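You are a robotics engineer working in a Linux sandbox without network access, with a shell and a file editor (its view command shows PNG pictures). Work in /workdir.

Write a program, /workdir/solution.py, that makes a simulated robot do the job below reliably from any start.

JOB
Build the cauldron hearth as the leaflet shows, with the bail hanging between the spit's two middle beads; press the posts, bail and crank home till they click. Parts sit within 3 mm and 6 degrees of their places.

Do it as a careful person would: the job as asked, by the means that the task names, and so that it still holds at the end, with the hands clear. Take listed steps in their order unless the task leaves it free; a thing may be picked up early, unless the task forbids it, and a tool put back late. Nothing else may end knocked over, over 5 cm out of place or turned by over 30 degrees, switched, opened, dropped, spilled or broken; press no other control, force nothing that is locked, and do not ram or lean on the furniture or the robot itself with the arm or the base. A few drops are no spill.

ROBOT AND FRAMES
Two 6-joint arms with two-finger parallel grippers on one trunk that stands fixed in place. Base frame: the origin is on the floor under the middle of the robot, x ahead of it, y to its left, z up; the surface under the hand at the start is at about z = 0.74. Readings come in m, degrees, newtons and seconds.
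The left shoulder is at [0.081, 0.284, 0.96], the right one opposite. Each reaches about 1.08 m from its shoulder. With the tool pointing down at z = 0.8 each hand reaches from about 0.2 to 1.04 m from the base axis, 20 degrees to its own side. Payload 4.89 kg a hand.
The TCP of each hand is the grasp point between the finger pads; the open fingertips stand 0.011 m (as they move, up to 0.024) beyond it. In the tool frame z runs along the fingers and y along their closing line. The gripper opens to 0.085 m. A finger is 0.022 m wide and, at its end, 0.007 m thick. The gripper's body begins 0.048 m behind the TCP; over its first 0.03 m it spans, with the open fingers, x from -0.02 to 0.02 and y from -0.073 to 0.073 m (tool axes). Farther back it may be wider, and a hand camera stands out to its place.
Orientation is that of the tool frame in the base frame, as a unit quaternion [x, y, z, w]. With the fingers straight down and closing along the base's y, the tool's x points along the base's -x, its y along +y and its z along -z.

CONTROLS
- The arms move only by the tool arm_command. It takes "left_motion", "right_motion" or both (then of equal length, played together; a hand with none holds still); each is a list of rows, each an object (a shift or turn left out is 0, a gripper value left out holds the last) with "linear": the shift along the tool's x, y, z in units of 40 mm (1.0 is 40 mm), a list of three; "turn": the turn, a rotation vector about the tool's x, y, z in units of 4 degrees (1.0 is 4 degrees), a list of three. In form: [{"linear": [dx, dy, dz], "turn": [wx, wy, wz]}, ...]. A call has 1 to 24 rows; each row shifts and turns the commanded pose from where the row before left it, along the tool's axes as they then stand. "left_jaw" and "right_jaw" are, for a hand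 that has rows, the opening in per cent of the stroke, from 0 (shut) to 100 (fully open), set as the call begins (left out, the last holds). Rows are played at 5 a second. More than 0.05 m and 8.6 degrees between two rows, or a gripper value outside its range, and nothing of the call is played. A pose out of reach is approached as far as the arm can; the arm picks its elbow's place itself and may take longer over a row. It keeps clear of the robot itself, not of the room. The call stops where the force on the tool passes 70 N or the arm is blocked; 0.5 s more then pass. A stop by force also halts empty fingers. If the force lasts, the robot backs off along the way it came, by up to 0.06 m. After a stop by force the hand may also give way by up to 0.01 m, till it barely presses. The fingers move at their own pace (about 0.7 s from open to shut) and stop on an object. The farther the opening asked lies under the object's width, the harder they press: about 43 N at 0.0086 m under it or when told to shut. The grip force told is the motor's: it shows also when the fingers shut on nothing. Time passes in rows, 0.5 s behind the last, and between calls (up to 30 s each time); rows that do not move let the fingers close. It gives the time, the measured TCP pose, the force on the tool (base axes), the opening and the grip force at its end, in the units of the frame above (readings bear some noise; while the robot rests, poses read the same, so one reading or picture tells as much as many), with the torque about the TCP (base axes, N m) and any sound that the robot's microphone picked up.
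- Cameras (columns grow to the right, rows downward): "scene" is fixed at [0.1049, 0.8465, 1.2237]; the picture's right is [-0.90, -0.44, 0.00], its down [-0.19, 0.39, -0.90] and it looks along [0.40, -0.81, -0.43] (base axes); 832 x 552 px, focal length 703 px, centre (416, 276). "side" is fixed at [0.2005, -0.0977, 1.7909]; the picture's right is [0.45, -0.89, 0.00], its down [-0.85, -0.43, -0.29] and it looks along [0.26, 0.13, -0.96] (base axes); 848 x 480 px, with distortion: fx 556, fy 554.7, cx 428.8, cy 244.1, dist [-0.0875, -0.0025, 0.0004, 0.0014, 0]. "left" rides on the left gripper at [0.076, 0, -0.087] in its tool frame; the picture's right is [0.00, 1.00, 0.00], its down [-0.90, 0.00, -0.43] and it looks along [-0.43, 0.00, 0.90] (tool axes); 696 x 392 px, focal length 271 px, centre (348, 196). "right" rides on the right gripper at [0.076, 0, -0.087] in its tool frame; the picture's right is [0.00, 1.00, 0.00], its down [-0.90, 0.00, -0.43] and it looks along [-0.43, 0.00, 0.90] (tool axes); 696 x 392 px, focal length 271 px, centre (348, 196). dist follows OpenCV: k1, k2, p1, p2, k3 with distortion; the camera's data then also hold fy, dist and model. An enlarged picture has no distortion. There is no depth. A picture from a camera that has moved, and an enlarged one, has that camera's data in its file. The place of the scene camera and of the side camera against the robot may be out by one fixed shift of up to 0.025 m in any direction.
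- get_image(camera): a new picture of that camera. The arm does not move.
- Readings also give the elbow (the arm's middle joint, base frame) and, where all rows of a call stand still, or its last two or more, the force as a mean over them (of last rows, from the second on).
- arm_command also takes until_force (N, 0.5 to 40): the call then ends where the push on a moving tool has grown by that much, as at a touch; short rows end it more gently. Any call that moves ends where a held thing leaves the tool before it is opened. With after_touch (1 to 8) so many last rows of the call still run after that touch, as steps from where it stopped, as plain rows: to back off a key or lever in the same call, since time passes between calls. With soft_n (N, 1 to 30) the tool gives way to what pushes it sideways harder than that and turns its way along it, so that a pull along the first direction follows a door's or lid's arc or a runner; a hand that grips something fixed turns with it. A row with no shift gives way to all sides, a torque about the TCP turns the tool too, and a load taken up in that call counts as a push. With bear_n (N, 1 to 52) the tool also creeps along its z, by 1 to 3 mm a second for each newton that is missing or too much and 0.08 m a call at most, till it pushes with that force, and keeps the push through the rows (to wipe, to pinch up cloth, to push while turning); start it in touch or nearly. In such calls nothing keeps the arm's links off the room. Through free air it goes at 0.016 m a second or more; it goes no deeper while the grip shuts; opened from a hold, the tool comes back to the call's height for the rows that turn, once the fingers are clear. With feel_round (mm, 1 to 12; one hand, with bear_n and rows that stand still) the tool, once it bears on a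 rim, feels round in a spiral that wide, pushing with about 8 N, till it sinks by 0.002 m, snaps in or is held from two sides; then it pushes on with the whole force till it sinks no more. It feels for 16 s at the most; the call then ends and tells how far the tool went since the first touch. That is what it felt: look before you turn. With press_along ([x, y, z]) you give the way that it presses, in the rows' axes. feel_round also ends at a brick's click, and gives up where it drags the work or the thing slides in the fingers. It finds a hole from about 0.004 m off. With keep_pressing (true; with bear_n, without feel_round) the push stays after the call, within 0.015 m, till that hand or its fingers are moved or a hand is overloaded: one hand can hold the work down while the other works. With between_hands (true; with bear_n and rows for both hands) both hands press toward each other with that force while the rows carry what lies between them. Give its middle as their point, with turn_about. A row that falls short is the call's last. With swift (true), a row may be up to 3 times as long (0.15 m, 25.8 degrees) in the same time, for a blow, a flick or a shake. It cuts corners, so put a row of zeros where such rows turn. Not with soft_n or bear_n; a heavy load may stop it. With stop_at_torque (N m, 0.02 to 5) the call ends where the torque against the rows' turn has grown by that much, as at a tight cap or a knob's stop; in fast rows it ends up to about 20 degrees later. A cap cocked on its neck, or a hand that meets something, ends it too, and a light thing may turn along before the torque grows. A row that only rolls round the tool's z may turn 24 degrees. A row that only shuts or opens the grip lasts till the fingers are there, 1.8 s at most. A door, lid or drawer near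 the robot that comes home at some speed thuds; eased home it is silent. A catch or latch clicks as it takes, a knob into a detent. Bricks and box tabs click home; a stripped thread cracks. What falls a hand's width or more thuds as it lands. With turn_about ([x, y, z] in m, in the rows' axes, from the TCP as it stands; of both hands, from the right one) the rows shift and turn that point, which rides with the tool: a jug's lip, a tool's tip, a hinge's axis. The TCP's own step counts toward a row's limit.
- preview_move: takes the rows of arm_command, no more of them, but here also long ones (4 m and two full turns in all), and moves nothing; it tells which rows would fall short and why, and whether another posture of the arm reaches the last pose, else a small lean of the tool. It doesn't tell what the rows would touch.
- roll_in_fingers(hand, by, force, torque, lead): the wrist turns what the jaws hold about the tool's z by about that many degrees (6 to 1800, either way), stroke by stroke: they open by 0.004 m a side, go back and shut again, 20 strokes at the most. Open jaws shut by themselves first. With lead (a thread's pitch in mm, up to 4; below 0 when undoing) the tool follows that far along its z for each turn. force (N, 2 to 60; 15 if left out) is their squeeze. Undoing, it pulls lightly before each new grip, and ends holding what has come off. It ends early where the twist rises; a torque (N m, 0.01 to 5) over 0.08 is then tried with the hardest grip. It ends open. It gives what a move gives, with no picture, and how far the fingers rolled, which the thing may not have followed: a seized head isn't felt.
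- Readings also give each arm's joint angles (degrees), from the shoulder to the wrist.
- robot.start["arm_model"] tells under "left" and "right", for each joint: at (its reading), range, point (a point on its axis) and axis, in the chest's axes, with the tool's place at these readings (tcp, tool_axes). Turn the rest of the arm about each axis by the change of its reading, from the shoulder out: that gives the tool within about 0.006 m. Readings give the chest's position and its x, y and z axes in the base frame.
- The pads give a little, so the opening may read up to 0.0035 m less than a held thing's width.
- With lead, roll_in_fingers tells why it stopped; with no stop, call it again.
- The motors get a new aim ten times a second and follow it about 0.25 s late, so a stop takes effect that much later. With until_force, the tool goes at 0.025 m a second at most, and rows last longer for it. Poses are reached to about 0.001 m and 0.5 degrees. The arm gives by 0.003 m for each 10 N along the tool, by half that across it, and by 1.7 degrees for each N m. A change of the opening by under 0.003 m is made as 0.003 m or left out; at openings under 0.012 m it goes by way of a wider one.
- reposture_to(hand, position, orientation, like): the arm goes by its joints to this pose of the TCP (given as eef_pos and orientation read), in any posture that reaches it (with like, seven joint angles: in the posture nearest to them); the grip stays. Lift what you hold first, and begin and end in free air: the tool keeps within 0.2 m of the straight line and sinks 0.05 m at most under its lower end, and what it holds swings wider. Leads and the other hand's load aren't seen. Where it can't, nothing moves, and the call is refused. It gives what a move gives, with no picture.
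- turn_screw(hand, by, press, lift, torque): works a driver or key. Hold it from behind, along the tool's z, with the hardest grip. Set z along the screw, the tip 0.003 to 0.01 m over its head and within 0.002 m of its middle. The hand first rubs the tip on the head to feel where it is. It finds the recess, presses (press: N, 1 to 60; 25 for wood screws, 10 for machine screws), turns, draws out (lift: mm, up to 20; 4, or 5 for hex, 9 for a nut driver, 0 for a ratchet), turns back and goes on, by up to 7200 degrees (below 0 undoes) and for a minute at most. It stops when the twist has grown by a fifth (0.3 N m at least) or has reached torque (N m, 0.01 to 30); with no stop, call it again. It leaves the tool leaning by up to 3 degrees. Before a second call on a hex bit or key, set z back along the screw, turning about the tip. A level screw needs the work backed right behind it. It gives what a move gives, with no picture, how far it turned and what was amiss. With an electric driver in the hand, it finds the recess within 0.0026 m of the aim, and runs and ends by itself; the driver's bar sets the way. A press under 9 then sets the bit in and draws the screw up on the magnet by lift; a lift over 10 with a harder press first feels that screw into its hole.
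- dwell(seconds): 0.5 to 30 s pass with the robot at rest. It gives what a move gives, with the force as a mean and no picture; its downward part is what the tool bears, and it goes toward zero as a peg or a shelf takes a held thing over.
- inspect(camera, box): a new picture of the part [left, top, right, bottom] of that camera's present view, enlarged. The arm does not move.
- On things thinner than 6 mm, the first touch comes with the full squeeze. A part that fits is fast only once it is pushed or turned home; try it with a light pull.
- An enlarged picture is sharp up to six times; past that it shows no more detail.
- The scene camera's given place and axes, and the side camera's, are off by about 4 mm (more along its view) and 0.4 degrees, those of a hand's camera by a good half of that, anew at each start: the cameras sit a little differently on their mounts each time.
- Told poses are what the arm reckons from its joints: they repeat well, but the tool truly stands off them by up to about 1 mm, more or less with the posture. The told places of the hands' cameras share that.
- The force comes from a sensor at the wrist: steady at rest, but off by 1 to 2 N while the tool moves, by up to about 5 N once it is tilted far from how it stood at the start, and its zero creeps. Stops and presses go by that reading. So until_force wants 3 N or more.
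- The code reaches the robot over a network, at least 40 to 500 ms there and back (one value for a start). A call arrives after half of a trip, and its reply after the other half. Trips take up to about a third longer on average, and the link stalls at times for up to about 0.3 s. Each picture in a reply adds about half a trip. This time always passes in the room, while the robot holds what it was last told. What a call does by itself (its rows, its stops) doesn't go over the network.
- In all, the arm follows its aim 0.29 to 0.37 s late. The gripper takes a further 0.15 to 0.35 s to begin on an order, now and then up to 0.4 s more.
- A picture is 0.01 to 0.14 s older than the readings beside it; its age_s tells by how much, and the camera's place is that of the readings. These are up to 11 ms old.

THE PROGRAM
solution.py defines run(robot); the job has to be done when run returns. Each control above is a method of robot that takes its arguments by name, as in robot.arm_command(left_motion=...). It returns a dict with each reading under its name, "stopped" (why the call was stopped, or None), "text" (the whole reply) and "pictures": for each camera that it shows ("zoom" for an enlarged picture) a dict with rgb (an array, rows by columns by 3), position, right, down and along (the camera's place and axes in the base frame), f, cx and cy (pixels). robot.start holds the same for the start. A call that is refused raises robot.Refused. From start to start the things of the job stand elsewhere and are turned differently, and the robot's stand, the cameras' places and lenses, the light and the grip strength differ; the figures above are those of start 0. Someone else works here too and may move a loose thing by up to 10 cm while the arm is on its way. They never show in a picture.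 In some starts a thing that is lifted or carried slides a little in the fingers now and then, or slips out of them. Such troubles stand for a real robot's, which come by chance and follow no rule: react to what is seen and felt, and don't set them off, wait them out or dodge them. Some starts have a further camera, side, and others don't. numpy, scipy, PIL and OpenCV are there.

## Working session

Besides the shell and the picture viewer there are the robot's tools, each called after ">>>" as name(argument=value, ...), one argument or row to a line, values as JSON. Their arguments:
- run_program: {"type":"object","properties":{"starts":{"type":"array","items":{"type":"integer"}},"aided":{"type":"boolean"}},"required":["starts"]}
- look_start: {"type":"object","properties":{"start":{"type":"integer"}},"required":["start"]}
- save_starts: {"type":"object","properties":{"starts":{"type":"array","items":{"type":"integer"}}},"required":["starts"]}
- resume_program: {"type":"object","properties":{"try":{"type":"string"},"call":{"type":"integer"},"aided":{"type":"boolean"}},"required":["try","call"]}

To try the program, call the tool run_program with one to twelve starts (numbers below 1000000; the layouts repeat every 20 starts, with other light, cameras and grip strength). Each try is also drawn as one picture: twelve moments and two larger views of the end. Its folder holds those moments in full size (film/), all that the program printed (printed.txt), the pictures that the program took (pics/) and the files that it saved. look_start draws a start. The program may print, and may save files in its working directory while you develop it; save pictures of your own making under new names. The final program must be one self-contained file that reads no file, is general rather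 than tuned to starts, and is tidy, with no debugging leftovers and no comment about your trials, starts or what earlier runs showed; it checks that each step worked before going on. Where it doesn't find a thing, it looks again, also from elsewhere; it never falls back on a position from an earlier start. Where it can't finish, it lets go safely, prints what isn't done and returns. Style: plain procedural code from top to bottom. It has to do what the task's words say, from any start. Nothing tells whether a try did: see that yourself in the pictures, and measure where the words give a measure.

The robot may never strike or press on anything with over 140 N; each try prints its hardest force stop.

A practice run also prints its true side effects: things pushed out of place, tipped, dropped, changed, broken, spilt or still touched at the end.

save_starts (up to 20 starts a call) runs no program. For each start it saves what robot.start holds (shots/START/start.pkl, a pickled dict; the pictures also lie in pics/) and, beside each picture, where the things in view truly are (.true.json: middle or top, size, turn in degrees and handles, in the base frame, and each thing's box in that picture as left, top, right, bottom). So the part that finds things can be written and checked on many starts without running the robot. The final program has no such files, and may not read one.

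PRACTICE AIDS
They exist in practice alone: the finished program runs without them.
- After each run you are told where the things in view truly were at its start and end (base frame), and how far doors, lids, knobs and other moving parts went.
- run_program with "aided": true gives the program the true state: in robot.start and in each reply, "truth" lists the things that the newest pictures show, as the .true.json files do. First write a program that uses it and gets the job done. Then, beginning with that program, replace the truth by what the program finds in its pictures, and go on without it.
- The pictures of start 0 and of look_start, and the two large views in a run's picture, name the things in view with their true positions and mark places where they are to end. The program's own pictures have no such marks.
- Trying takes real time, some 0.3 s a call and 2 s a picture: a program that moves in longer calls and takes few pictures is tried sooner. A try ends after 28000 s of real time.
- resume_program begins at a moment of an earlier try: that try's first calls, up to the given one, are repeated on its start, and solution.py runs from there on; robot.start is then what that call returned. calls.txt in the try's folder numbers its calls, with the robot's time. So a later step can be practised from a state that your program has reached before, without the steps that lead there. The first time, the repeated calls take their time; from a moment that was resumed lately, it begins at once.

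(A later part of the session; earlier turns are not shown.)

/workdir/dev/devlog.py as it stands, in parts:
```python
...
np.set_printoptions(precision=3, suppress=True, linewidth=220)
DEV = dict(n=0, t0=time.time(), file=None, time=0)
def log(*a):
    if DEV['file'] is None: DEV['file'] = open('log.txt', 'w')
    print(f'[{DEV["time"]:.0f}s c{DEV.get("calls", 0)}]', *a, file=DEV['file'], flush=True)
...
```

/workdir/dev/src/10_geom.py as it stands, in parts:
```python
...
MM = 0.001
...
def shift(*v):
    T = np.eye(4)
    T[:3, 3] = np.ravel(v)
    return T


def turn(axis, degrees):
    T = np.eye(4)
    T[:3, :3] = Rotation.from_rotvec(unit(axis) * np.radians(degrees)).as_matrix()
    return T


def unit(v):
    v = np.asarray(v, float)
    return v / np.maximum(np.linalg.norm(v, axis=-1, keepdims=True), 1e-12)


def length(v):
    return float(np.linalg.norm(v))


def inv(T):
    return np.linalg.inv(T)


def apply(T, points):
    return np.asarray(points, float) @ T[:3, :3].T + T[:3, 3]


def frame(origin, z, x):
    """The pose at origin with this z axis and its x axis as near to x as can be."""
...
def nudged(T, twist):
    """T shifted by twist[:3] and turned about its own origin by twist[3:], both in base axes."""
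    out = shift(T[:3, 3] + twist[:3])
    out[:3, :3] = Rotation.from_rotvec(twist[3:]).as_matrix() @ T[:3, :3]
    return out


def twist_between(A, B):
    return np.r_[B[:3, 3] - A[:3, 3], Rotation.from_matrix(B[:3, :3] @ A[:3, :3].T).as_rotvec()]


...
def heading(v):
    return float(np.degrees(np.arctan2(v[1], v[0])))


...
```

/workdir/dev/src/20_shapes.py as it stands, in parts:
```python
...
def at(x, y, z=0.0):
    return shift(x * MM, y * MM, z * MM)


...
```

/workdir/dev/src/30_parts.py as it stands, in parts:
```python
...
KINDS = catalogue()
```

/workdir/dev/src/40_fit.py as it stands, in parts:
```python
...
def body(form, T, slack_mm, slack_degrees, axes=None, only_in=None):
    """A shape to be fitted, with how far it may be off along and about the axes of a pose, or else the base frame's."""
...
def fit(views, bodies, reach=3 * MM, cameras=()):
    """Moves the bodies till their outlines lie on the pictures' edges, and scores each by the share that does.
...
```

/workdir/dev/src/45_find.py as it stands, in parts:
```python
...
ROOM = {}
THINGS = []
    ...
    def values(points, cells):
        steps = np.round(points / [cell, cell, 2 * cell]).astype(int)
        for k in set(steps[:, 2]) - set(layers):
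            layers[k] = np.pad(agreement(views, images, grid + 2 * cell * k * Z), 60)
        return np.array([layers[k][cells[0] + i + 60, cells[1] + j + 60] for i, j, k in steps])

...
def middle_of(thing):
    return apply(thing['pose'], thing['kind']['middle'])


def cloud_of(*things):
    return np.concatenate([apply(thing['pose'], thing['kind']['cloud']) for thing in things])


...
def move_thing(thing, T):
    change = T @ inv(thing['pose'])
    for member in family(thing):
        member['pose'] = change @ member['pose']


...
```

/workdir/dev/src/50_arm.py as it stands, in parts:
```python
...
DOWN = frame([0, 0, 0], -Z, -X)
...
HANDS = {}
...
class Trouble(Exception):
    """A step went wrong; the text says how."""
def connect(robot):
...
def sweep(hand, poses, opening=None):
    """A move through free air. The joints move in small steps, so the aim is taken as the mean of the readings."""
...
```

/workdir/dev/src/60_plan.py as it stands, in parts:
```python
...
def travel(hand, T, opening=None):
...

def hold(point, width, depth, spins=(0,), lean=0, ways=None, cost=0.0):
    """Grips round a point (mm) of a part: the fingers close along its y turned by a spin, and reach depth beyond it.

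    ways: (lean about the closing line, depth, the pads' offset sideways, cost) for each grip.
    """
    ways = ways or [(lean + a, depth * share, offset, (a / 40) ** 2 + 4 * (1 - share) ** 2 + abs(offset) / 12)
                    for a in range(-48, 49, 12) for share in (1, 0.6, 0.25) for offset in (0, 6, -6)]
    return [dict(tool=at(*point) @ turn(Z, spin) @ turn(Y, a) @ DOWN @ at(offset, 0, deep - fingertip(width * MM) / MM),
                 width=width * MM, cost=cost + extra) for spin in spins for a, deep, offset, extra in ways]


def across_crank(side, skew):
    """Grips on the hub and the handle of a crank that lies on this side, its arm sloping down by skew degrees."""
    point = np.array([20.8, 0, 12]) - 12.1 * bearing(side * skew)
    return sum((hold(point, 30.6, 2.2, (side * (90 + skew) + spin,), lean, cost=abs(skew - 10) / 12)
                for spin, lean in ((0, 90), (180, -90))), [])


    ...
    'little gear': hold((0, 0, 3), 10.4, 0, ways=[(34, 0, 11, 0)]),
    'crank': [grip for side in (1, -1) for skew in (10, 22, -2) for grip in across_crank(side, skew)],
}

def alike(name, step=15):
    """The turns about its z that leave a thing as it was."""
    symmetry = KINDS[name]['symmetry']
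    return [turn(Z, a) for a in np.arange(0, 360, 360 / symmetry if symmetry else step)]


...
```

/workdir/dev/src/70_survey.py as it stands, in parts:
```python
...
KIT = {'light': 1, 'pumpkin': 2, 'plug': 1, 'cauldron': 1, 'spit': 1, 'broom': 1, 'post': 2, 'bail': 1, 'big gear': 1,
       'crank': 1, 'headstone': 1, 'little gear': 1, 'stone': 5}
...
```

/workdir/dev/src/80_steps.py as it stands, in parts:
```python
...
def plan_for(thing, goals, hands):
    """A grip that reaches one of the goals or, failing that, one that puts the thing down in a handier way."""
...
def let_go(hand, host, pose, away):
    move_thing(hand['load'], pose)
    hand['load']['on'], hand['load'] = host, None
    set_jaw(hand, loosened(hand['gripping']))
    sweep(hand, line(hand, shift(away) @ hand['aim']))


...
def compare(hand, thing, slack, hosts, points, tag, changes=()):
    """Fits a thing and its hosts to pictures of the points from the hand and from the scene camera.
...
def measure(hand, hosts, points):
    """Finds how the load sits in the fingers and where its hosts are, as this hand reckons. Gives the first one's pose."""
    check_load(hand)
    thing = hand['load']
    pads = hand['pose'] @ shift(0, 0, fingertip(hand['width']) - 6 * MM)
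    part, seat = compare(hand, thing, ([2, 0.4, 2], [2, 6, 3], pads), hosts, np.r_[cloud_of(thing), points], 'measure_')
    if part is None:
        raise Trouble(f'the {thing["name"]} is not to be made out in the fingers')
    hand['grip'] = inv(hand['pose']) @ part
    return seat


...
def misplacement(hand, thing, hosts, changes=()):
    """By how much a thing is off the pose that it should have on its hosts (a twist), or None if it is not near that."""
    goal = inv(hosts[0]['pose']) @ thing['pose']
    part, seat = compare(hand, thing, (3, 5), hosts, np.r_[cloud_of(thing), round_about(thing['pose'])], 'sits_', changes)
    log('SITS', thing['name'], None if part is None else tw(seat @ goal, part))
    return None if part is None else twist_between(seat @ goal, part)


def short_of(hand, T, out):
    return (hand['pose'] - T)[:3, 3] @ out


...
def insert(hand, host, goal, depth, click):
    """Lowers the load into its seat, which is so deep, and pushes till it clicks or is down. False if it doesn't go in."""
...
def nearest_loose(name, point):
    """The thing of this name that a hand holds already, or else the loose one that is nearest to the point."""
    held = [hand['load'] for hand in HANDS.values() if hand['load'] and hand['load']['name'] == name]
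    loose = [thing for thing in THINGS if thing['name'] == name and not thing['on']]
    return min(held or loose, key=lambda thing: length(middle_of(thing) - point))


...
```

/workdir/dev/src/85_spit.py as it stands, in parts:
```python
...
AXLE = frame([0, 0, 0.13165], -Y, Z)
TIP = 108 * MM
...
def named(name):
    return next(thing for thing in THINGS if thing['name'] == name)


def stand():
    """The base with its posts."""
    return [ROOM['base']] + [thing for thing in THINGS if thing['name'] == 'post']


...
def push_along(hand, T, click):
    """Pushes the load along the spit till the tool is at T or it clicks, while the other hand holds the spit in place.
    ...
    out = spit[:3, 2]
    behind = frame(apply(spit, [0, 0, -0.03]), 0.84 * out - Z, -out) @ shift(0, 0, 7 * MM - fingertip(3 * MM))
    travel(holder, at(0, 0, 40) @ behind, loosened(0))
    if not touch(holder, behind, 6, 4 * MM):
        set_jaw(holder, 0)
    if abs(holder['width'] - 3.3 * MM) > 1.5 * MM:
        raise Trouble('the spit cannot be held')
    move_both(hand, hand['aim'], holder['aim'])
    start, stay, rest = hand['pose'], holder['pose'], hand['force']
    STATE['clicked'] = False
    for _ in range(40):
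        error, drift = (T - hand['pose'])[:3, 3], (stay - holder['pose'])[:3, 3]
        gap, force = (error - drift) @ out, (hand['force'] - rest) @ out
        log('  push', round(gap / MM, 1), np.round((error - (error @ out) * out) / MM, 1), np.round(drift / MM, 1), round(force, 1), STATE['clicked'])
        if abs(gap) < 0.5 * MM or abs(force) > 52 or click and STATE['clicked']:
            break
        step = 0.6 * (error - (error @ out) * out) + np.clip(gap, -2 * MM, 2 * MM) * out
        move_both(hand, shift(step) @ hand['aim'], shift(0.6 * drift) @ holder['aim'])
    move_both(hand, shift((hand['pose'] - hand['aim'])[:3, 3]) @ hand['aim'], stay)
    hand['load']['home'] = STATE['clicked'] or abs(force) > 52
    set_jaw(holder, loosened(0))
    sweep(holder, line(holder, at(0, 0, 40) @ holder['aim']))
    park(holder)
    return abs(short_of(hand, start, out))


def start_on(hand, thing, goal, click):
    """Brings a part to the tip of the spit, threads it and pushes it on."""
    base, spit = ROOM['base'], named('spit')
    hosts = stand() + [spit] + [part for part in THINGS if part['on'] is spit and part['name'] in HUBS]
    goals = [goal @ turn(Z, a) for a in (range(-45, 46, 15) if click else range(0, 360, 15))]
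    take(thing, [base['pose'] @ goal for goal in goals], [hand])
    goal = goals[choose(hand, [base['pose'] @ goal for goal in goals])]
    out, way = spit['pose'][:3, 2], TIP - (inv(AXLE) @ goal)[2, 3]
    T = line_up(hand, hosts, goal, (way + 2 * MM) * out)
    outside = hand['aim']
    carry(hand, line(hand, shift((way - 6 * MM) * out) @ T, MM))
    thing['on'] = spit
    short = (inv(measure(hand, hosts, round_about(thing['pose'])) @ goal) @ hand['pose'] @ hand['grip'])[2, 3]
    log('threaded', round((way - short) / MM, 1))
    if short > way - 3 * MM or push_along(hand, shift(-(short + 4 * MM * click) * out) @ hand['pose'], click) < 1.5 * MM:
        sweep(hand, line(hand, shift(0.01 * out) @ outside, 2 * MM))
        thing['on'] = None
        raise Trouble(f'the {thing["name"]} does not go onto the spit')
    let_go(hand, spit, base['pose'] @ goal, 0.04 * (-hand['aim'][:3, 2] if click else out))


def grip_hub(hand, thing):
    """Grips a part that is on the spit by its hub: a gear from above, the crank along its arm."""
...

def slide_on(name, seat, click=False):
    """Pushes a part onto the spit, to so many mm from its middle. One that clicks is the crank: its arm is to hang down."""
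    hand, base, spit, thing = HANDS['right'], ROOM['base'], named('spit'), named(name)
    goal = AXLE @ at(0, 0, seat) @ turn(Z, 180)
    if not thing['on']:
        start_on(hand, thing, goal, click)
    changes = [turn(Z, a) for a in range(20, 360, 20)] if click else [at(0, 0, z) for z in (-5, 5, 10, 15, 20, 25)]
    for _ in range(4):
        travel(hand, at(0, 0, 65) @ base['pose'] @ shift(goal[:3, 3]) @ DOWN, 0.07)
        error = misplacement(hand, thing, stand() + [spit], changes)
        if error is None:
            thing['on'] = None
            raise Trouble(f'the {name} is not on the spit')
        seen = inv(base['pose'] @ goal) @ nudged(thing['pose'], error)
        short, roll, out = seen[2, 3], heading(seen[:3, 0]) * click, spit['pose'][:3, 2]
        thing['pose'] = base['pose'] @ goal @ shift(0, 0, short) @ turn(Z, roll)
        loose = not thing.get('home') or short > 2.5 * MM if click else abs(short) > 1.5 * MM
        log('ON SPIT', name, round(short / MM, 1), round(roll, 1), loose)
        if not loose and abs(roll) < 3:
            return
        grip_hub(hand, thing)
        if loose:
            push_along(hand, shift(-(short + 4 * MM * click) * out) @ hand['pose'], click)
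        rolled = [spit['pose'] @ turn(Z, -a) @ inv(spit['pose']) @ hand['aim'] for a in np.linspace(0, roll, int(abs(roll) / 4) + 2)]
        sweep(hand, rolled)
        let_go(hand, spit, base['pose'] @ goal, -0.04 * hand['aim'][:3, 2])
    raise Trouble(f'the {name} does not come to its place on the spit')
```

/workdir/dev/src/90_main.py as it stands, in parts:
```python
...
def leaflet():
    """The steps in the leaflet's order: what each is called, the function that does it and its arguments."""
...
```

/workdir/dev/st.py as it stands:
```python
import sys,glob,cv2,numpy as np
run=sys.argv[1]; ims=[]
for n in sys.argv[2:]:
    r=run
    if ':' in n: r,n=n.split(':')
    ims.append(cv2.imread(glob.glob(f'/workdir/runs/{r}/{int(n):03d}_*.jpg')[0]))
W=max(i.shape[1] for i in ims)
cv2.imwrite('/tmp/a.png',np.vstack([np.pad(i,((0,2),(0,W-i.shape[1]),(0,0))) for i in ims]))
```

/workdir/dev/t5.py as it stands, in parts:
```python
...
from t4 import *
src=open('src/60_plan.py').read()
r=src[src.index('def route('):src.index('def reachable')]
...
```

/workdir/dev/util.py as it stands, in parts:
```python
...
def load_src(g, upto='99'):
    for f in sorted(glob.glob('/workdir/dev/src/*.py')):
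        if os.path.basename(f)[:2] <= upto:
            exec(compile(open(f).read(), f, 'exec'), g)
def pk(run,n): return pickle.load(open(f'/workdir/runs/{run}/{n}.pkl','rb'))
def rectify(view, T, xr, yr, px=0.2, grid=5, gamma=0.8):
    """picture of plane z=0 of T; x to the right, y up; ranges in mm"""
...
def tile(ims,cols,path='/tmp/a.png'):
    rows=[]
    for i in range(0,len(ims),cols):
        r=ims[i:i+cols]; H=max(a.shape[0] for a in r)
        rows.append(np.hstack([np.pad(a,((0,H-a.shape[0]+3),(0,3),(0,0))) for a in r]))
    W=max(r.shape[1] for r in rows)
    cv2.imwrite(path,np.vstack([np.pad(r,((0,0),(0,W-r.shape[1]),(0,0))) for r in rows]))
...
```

```bash
cd /workdir; grep -v "^  File\|^    \S" runs/021_start3/log.txt | cut -c1-190 | tail -n +151; ls runs/021_start3/*.jpg | cut -d/ -f3 | tr '\n' ' '
```

```text
[1032s c564] hub 0.0136 [-0.73 -1.3   0.84]
[1048s c573] sits_ crank [0.78 0.67] [0.55 0.6 ] part [-0.1  0.3 -0.5  0.4  2.1  0.3] host [-0.8 -0.2  0.   0.1  0.2  0.1]
[1048s c573] SITS crank [ 0.2  0.6 -0.4  0.4  1.9  0.2]
[1048s c573] ON SPIT crank -0.6 -1.9 False
[1048s c573] CHECKPOINT s18
001_refit_biggear.jpg 002_measure_biggear.jpg 003_measure_biggear.jpg 004_measure_biggear.jpg 005_sits_biggear.jpg 006_refit_littlegear.jpg 007_measure_littlegear.jpg 008_measure_littlegear.jpg 009_measure_littlegear.jpg 010_measure_littlegear.jpg 011_measure_littlegear.jpg 012_sits_littlegear.jpg 013_sits_littlegear.jpg 014_sits_littlegear.jpg 015_sits_littlegear.jpg 016_refit_crank.jpg 017_measure_crank.jpg 018_measure_crank.jpg 019_measure_crank.jpg 020_sits_crank.jpg 021_sits_crank.jpg 
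```

View /workdir/runs/021_start3/film.png

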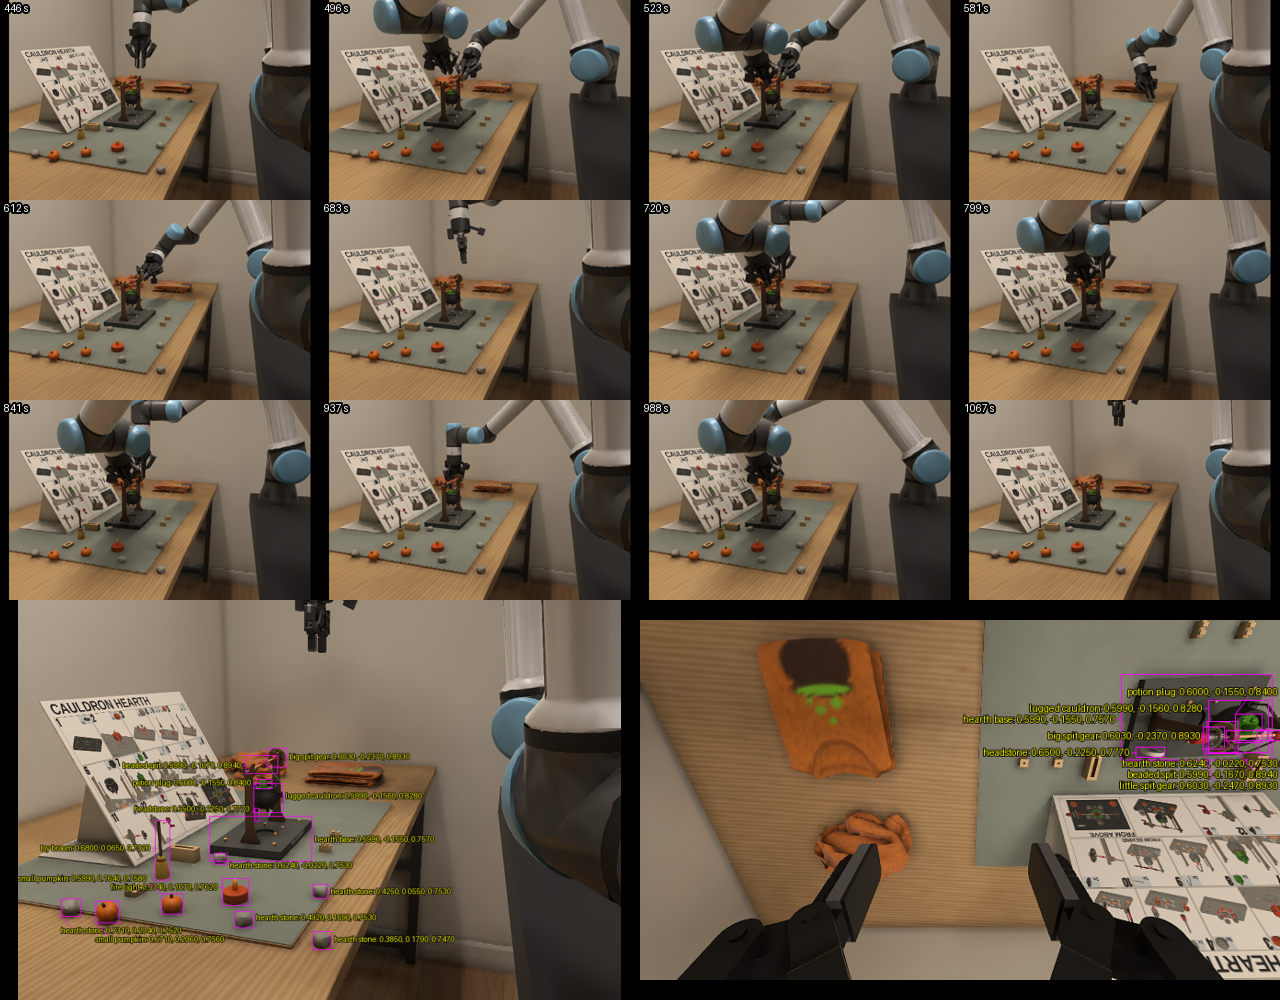

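```bash
cd /workdir; python3 dev/st.py 021_start3 7 9 11 12
```

```text
(no output)
```

View /tmp/a.png

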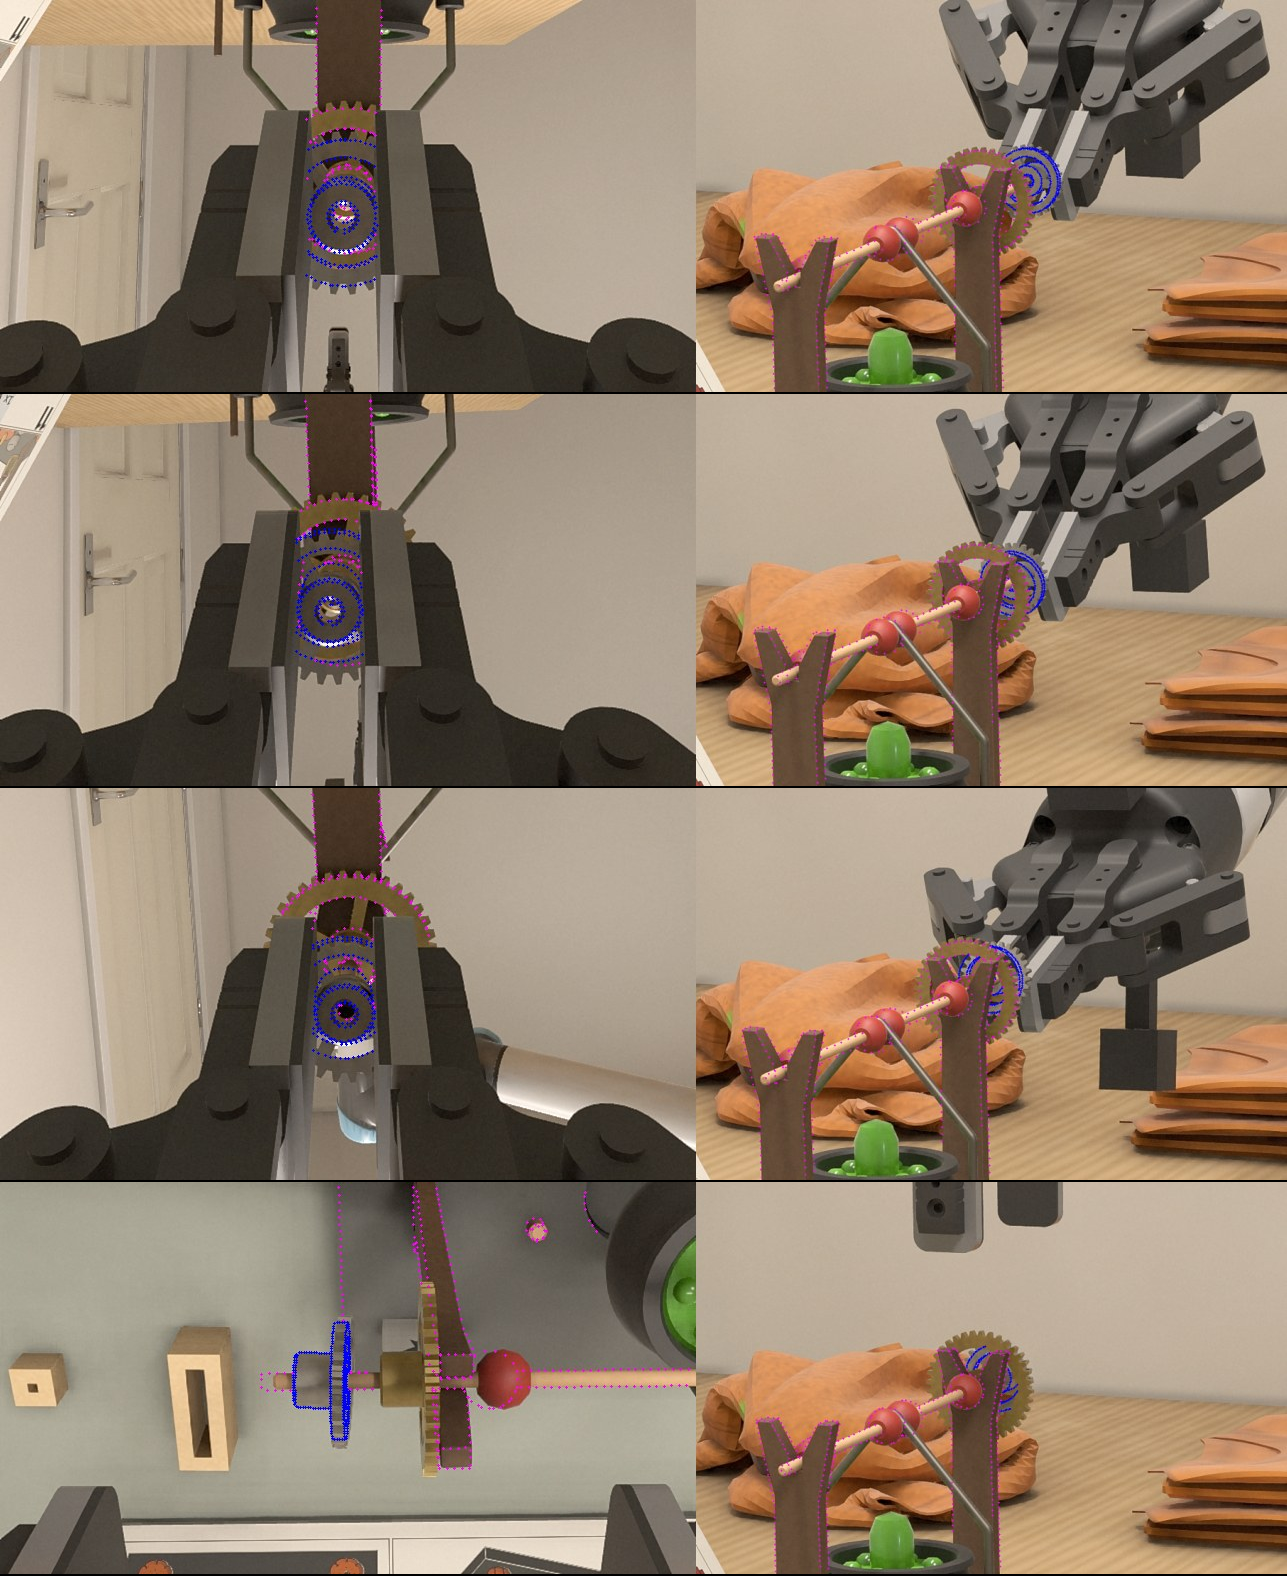

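```bash
cd /workdir/dev; cat > ed.py <<'E'
def sub(path, a, b, n=1):
    path='/workdir/dev/src/'+path
    s=open(path).read(); assert s.count(a)>=1,(path,a); open(path,'w').write(s.replace(a,b) if n==0 else s.replace(a,b,n))
E
python3 - <<'E'
from ed import sub
P='80_steps.py'
sub(P,"""    part, seat = compare(hand, thing, ([2, 0.4, 2], [2, 6, 3], pads), hosts, np.r_[cloud_of(thing), points], 'measure_')
""","""    slack = ([2, 2, 0.05], 0.1, thing['pose']) if 'gear' in thing['name'] else ([2, 0.4, 2], [2, 6, 3], pads)
    part, seat = compare(hand, thing, slack, hosts, np.r_[cloud_of(thing), points], 'measure_')
""")
P='85_spit.py'
sub(P,"""    start, stay, rest = hand['pose'], holder['pose'], hand['force']
""","""    start, stay, rest = hand['pose'], holder['pose'], hand['force']
    way = -out * np.sign(short_of(hand, T, out))
""")
sub(P,"""        gap, force = (error - drift) @ out, (hand['force'] - rest) @ out
""","""        gap, force = (error - drift) @ way, (rest - hand['force']) @ way
""")
sub(P,"if abs(gap) < 0.5 * MM or abs(force) > 52 or","if gap < MM or force > 52 or")
sub(P,"np.clip(gap, -2 * MM, 2 * MM) * out","min(gap, 2 * MM) * way")
sub(P,"STATE['clicked'] or abs(force) > 52","STATE['clicked'] or force > 52")
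s=open('src/85_spit.py').read()
i=s.index('def slide_on')
s=s[:i]+'''def look_down(hand):
    """Goes above the spit's long end and finds the base, and how far the spit has shifted along the forks."""
    base, spit = ROOM['base'], named('spit')
    travel(hand, at(0, 0, 65) @ base['pose'] @ shift(apply(AXLE, [0, 0, 0.085])) @ DOWN, 0.07)
    move_thing(spit, base['pose'] @ AXLE)
    error = misplacement(hand, spit, stand())
    if error is None or length(error[:3]) > 4 * MM:
        raise Trouble('the spit does not lie in the forks')
    move_thing(spit, spit['pose'] @ shift(0, 0, error[:3] @ spit['pose'][:3, 2]))


def slide_on(name, seat, click=False):
    """Pushes a part onto the spit, to so many mm from its middle. One that clicks is the crank: its arm is to hang down."""
    hand, spit, thing = HANDS['right'], named('spit'), named(name)
    goal = at(0, 0, seat) @ turn(Z, 180)
    if not thing['on']:
        start_on(hand, thing, goal, click)
    changes = [turn(Z, a) for a in range(20, 360, 20)] if click else [at(0, 0, z) for z in (-5, 5, 10, 15, 20, 25)]
    for _ in range(5):
        look_down(hand)
        error = misplacement(hand, thing, [spit], changes)
        if error is None:
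            thing['on'] = None
            raise Trouble(f'the {name} is not on the spit')
        seen = inv(spit['pose'] @ goal) @ nudged(thing['pose'], error)
        short, roll, out = seen[2, 3], heading(seen[:3, 0]) * click, spit['pose'][:3, 2]
        thing['pose'] = spit['pose'] @ goal @ shift(0, 0, short) @ turn(Z, roll)
        home = thing['home'] and short < 2.5 * MM if click else -2.5 * MM < short < 2 * MM
        log('ON SPIT', name, round(short / MM, 1), round(roll, 1), home)
        if home and abs(roll) < 3:
            return
        grip_hub(hand, thing)
        if not home:
            push_along(hand, shift(-(short + 4 * MM * click) * out) @ hand['pose'], click)
        sweep(hand, [spit['pose'] @ turn(Z, -a) @ inv(spit['pose']) @ hand['aim']
                     for a in np.linspace(0, roll, int(abs(roll) / 4) + 2)])
        let_go(hand, spit, spit['pose'] @ goal, -0.04 * hand['aim'][:3, 2])
    raise Trouble(f'the {name} does not come to its place on the spit')
'''
open('src/85_spit.py','w').write(s)
sub(P,"""    goals = [goal @ turn(Z, a) for a in (range(-45, 46, 15) if click else range(0, 360, 15))]
""","""    axle, out, way = inv(base['pose']) @ spit['pose'], spit['pose'][:3, 2], TIP - goal[2, 3]
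    goals = [axle @ goal @ turn(Z, a) for a in (range(-45, 46, 15) if click else range(0, 360, 15))]
""")
sub(P,"""    out, way = spit['pose'][:3, 2], TIP - (inv(AXLE) @ goal)[2, 3]
""","")
sub(P,"""    thing['on'] = spit
    short""","""    thing.update(on=spit, home=False)
    short""")
E
python3 st.py 021_start3 15 17 19 21
```

```text
(no output)
```

View /tmp/a.png

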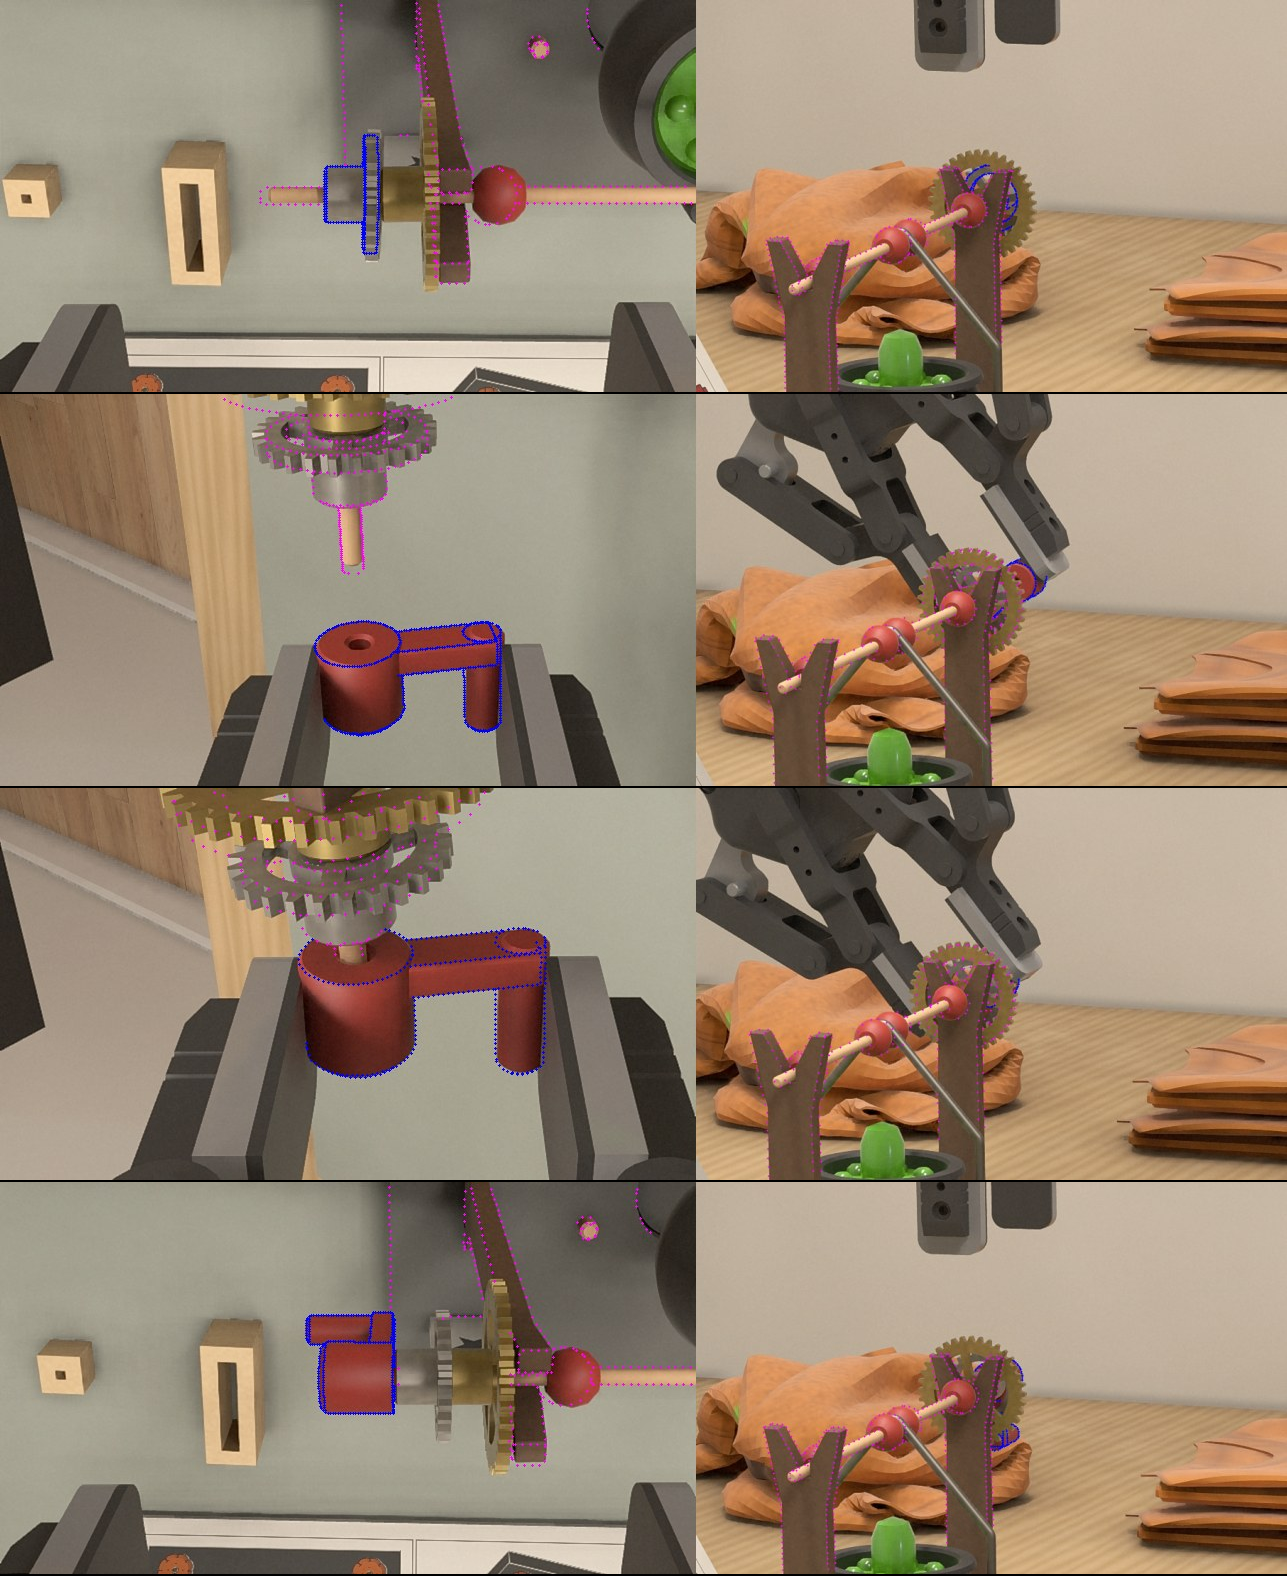

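```bash
cd /workdir/dev; export OMP_NUM_THREADS=1 OPENBLAS_NUM_THREADS=1
cat > /tmp/t.py <<'E'
import sys; sys.path.insert(0,'/workdir/dev')
from util import *
load_src(globals())
ims=[]
for n in ('015_sits_littlegear','021_sits_crank'):
    d=pk('021_start3',n); v=d['views'][0]
    v['lab']=cv2.GaussianBlur(cv2.cvtColor(v['rgb'].astype(np.float32)/255,cv2.COLOR_RGB2Lab),(0,0),0.8)*np.float32([1,1.5,1.5])
    S=d['poses'][1]@AXLE
    b=body(KINDS['spit']['bare']['form'],S,[1,2,0.2],0.2); fit([v],[b],2*MM)
    print(np.round(twist_between(S,b['pose'])*1e3,1),b['score'])
    S=b['pose']; toward=unit(v['pose'][:3,3]-apply(S,[0,0,.085]))
    P=frame(S[:3,3],toward-(toward@S[:3,2])*S[:3,2],S[:3,2])
    ims.append(rectify(v,P,(52,120),(-20,20),0.06,2))
tile(ims,1)
E
python3 /tmp/t.py; ls /workdir/runs/00[2-5]*/ | grep -i "leaf\|above" | head -20; ls /workdir/*.png /workdir/dev/*.png /tmp/*.png 2>/dev/null | head -30
```

```text
[-0.4  0.8  0.1 -0.9  0.2 -1.3] 0.860114574432373
[-0.3  0.6  0.  -1.4  0.2  0.2] 0.7514299154281616
leaf.pkl
leaf0.pkl
leaf1.pkl
leaf2.pkl
leaf3.pkl
leaf4.pkl
leaf5.pkl
leaf6.pkl
leaf7.pkl
leaf8.pkl
leaf0.pkl
leaf1.pkl
leaf10.pkl
leaf11.pkl
leaf12.pkl
leaf13.pkl
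leaf2.pkl
leaf3.pkl
leaf4.pkl
leaf5.pkl
/tmp/a.png
/tmp/b.png
/tmp/c.png
/tmp/m0.png
/tmp/m1.png
```

View /tmp/a.png

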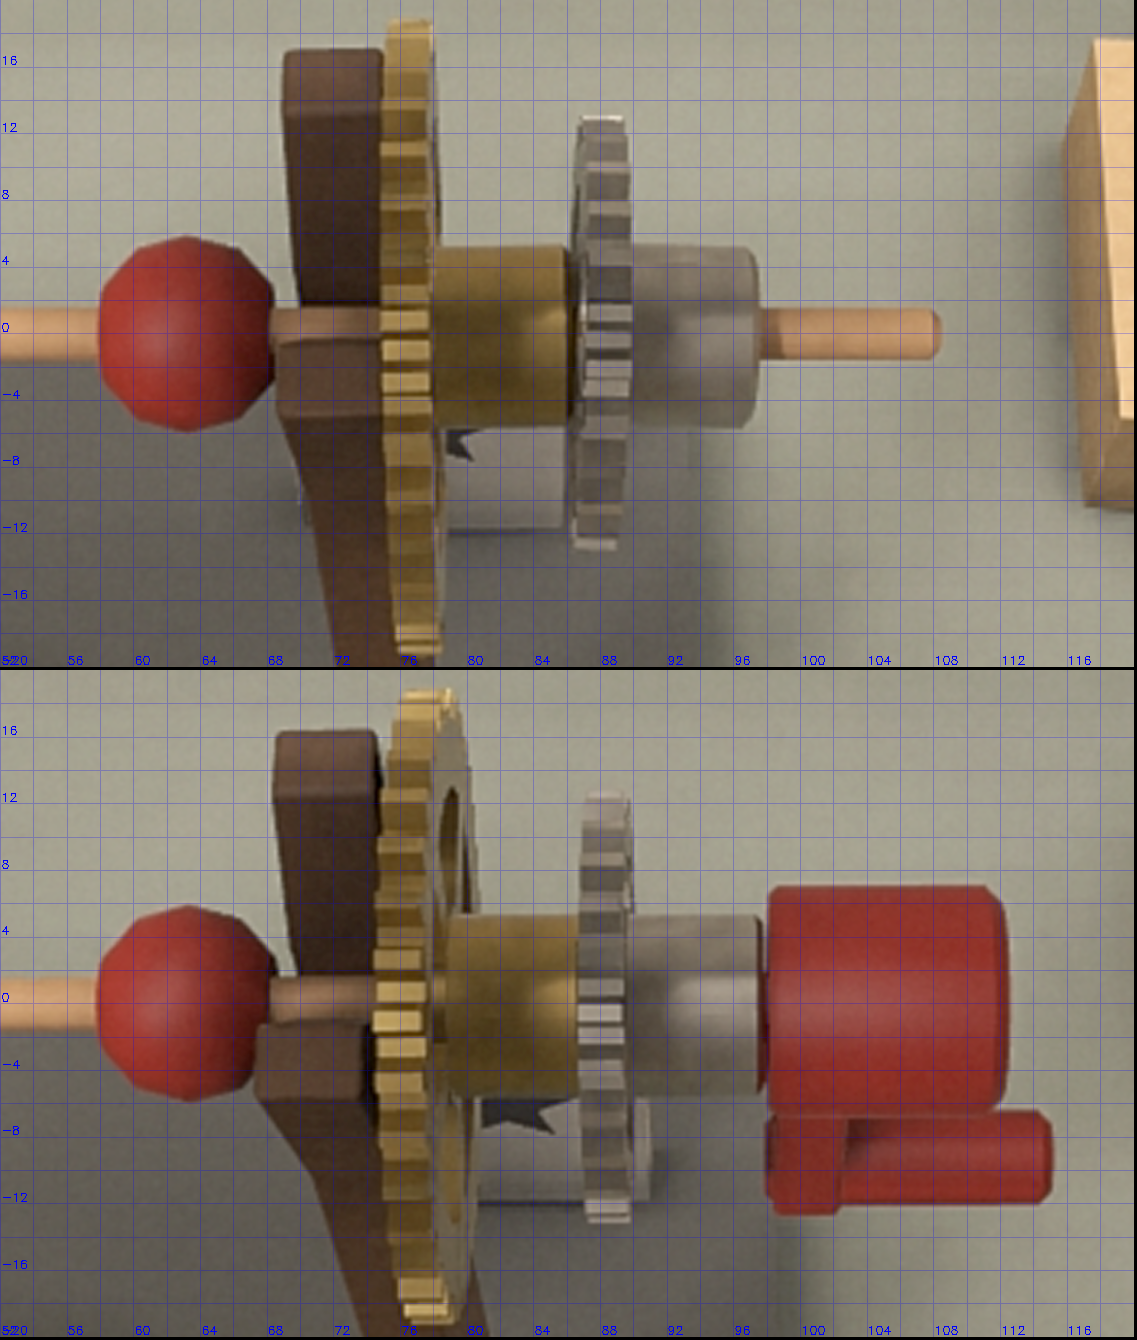

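```bash
cd /workdir/dev; export OMP_NUM_THREADS=1 OPENBLAS_NUM_THREADS=1
python3 - <<'E'
from ed import sub
P='85_spit.py'
sub(P,"if gap < MM or force","if gap < 0.4 * MM or force")
sub(P,"-2.5 * MM < short < 2 * MM","-2.5 * MM < short < 1.3 * MM")
E
cat > t4.py <<'E'
from util import *
load_src(globals()); import time
def log(*a): pass
class R: pass
def world(s):
    r=R(); r.start=pickle.load(open(f'/workdir/shots/{s}/start.pkl','rb')); connect(r)
    w=pickle.load(open(f'/tmp/w{s}.pkl','rb')); ROOM.clear()
    for k,v in w['room'].items(): ROOM[k]=dict(name=k,kind=KINDS[k],pose=v,on=None) if k in KINDS else v
    THINGS[:]=[dict(name=name, kind=KINDS[name], pose=None, on=None) for name in KIT for _ in range(KIT[name])]
    for t,T in zip(THINGS,w['poses']): t['pose']=T
if __name__=='__main__':
  for s in map(int,sys.argv[1:]):
    world(s); base=ROOM['base']; out=[]
    for step in leaflet():
        hands=list(HANDS.values())
        if step[1] is fit_in:
            name,host,goal=step[2:5]; thing=nearest_loose(name,(host['pose']@goal)[:3,3]); goals=[host['pose']@goal@sp for sp in alike(name)]
        elif step[1] is hang: thing,host,goals=named('spit'),base,[base['pose']@AXLE]
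        else:
            thing,host=named(step[0]),named('spit'); hands=[HANDS['right']]
            goals=[host['pose']@at(0,0,step[3])@turn(Z,180+a) for a in (range(-45,46,15) if len(step)>4 else range(0,360,15))]
        t0=time.time()
        try:
            p=plan_for(thing,goals,hands); r=f"{p['hand']['name'][0]}{p['cost']:.1f}"+('' if p['goals'] is goals else '*DETOUR')
        except Trouble: r='*NOGRIP'
        if '*' in r: r+=str((np.round(thing['pose'][2,:3],2),np.round(apply(inv(ROOM['mat']['pose']),middle_of(thing))*1e3)))
        out.append(thing['name'][:3]+':'+r+(f'({time.time()-t0:.0f}s)' if time.time()-t0>5 else ''))
        thing['kind']=thing['kind'].get('bare',thing['kind']); move_thing(thing,goals[0]); thing['on']=host
        if step[1] is hang: move_thing(named('cauldron'),base['pose']@at(0,0,42.5))
    print(s,' '.join(out),flush=True)
E
(python3 t4.py 0 1 2 3 4 & python3 t4.py 5 6 7 8 9; wait) 2>&1 | cut -c1-420
```

```text
5 lig:l1.3 sto:l0.9 sto:l0.3 sto:l0.1 sto:l0.6 sto:l0.7 hea:l0.5 bro:l0.4 pum:l0.2 pum:l0.5 pos:l0.2 pos:r0.1 plu:r1.6 bai:r0.4 spi:l1.3 big:r5.1 lit:r5.2 cra:r2.6
6 lig:l1.3 sto:l0.1 sto:l0.4 sto:l0.1 sto:l0.5 sto:l0.9 hea:l0.6 bro:l0.3 pum:l1.0 pum:l1.3 pos:l0.1 pos:r0.0 plu:r1.6 bai:r0.6 spi:l1.5 big:r4.5 lit:r5.0 cra:r2.7
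0 lig:l1.5 sto:l0.1 sto:l0.3 sto:l0.1 sto:l0.6 sto:l1.5 hea:l0.6 bro:l0.2 pum:l2.1 pum:l1.1 pos:l0.1 pos:r0.0 plu:r1.6 bai:r0.4 spi:l1.3 big:r4.4 lit:r4.3 cra:*NOGRIP(array([-0.42,  0.91, -0.03]), array([ -85., -364.,    3.]))(6s)
7 lig:l3.3 sto:l2.5 sto:l0.3 sto:l0.1 sto:l0.8 sto:l0.7 hea:l0.5 bro:l0.4 pum:l1.0 pum:l1.0 pos:l0.2 pos:r0.0 plu:r1.5 bai:r0.5 spi:l1.3 big:r5.2 lit:r5.2 cra:r2.8
1 lig:l1.3 sto:l0.1 sto:l1.6 sto:l0.3 sto:l3.6 sto:l1.4 hea:l0.6 bro:l0.2 pum:l1.0 pum:l1.0 pos:l0.1 pos:r0.0 plu:r1.5 bai:r0.4 spi:l1.4 big:r5.1 lit:r5.1 cra:r2.9
8 lig:l1.3 sto:l0.1 sto:l0.3 sto:l1.6 sto:l0.6 sto:l0.7 hea:l0.5 bro:l0.2 pum:l1.3 pum:l1.0 pos:l0.2 pos:r0.0 plu:r1.5 bai:r0.4 spi:l1.4 big:r5.1 lit:r5.2 cra:r2.9
2 lig:l1.3 sto:l0.2 sto:l0.4 sto:l2.0 sto:l0.8 sto:l0.7 hea:l0.6 bro:l0.2 pum:l0.1 pum:l1.0 pos:l0.1 pos:r0.1 plu:r1.5 bai:r0.4 spi:l1.3 big:r4.4 lit:r5.4 cra:r2.7
9 lig:l1.4 sto:l0.1 sto:l0.4 sto:l0.1 sto:l0.6 sto:l1.3 hea:l0.6 bro:l0.5 pum:l1.2 pum:l1.3 pos:l0.1 pos:r0.1 plu:r1.6 bai:r0.4 spi:l1.6 big:r4.5 lit:r5.1 cra:r2.6
3 lig:l1.3 sto:l1.0 sto:l1.0 sto:l0.0 sto:l0.6 sto:l1.3 hea:l0.5 bro:l0.4 pum:l0.1 pum:l1.6 pos:l0.1 pos:r0.0 plu:r1.6 bai:r0.7 spi:r1.7 big:r5.0 lit:r5.2 cra:r2.7
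4 lig:l1.3 sto:l0.1 sto:l0.3 sto:l0.1 sto:l0.6 sto:l1.6 hea:l0.5 bro:l0.1 pum:l1.1 pum:l0.2 pos:l0.2 pos:r0.1 plu:r1.5 bai:r0.4 spi:l1.3 big:r5.1 lit:r5.2 cra:r5.0
```

```bash
cd /workdir/dev; export OMP_NUM_THREADS=1 OPENBLAS_NUM_THREADS=1
python3 - <<'E'
from ed import sub
P='60_plan.py'
sub(P,"def hold(point, width, depth, spins=(0,), lean=0, ways=None, cost=0.0):","def hold(point, width, depth, spins=(0,), lean=0, ways=None, cost=0.0, roll=0):")
sub(P,"the fingers close along its y turned by a spin, and reach depth beyond it.","the fingers close along its y, rolled about x or spun about z, and reach depth beyond it.")
sub(P,"at(*point) @ turn(Z, spin) @ turn(Y, a)","at(*point) @ turn(X, roll) @ turn(Z, spin) @ turn(Y, a)")
sub(P,"""for grip in across_crank(side, skew)],""","""for grip in across_crank(side, skew)]
    + [grip for roll in (0, 90, -90) for grip in hold((0, 0, 7), 14, 4, (0, 180), cost=3, roll=roll)],""")
E
python3 t4.py 0 4 2>&1 | cut -c1-420; ./mk
```

```text
0 lig:l1.5 sto:l0.1 sto:l0.3 sto:l0.1 sto:l0.6 sto:l1.5 hea:l0.6 bro:l0.2 pum:l2.1 pum:l1.1 pos:l0.1 pos:r0.0 plu:r1.6 bai:r0.4 spi:l1.3 big:r4.4 lit:r4.3 cra:r3.6*DETOUR(array([-0.42,  0.91, -0.03]), array([ -85., -364.,    3.]))
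4 lig:l1.3 sto:l0.1 sto:l0.3 sto:l0.1 sto:l0.6 sto:l1.6 hea:l0.5 bro:l0.1 pum:l1.1 pum:l0.2 pos:l0.2 pos:r0.1 plu:r1.5 bai:r0.4 spi:l1.3 big:r5.1 lit:r5.2 cra:r5.0
1907 ../solution.py
```

```bash
cd /workdir/dev; df -h /workdir | tail -1; du -sh ../runs; sed -i "s/^DEV = dict(n=0, /DEV = dict(raw=True, n=0, /" devlog.py; ./mk
```

```text
/dev/vda        252G  3.8G   78G   5% /
2.3G	../runs
1907 ../solution.py
```

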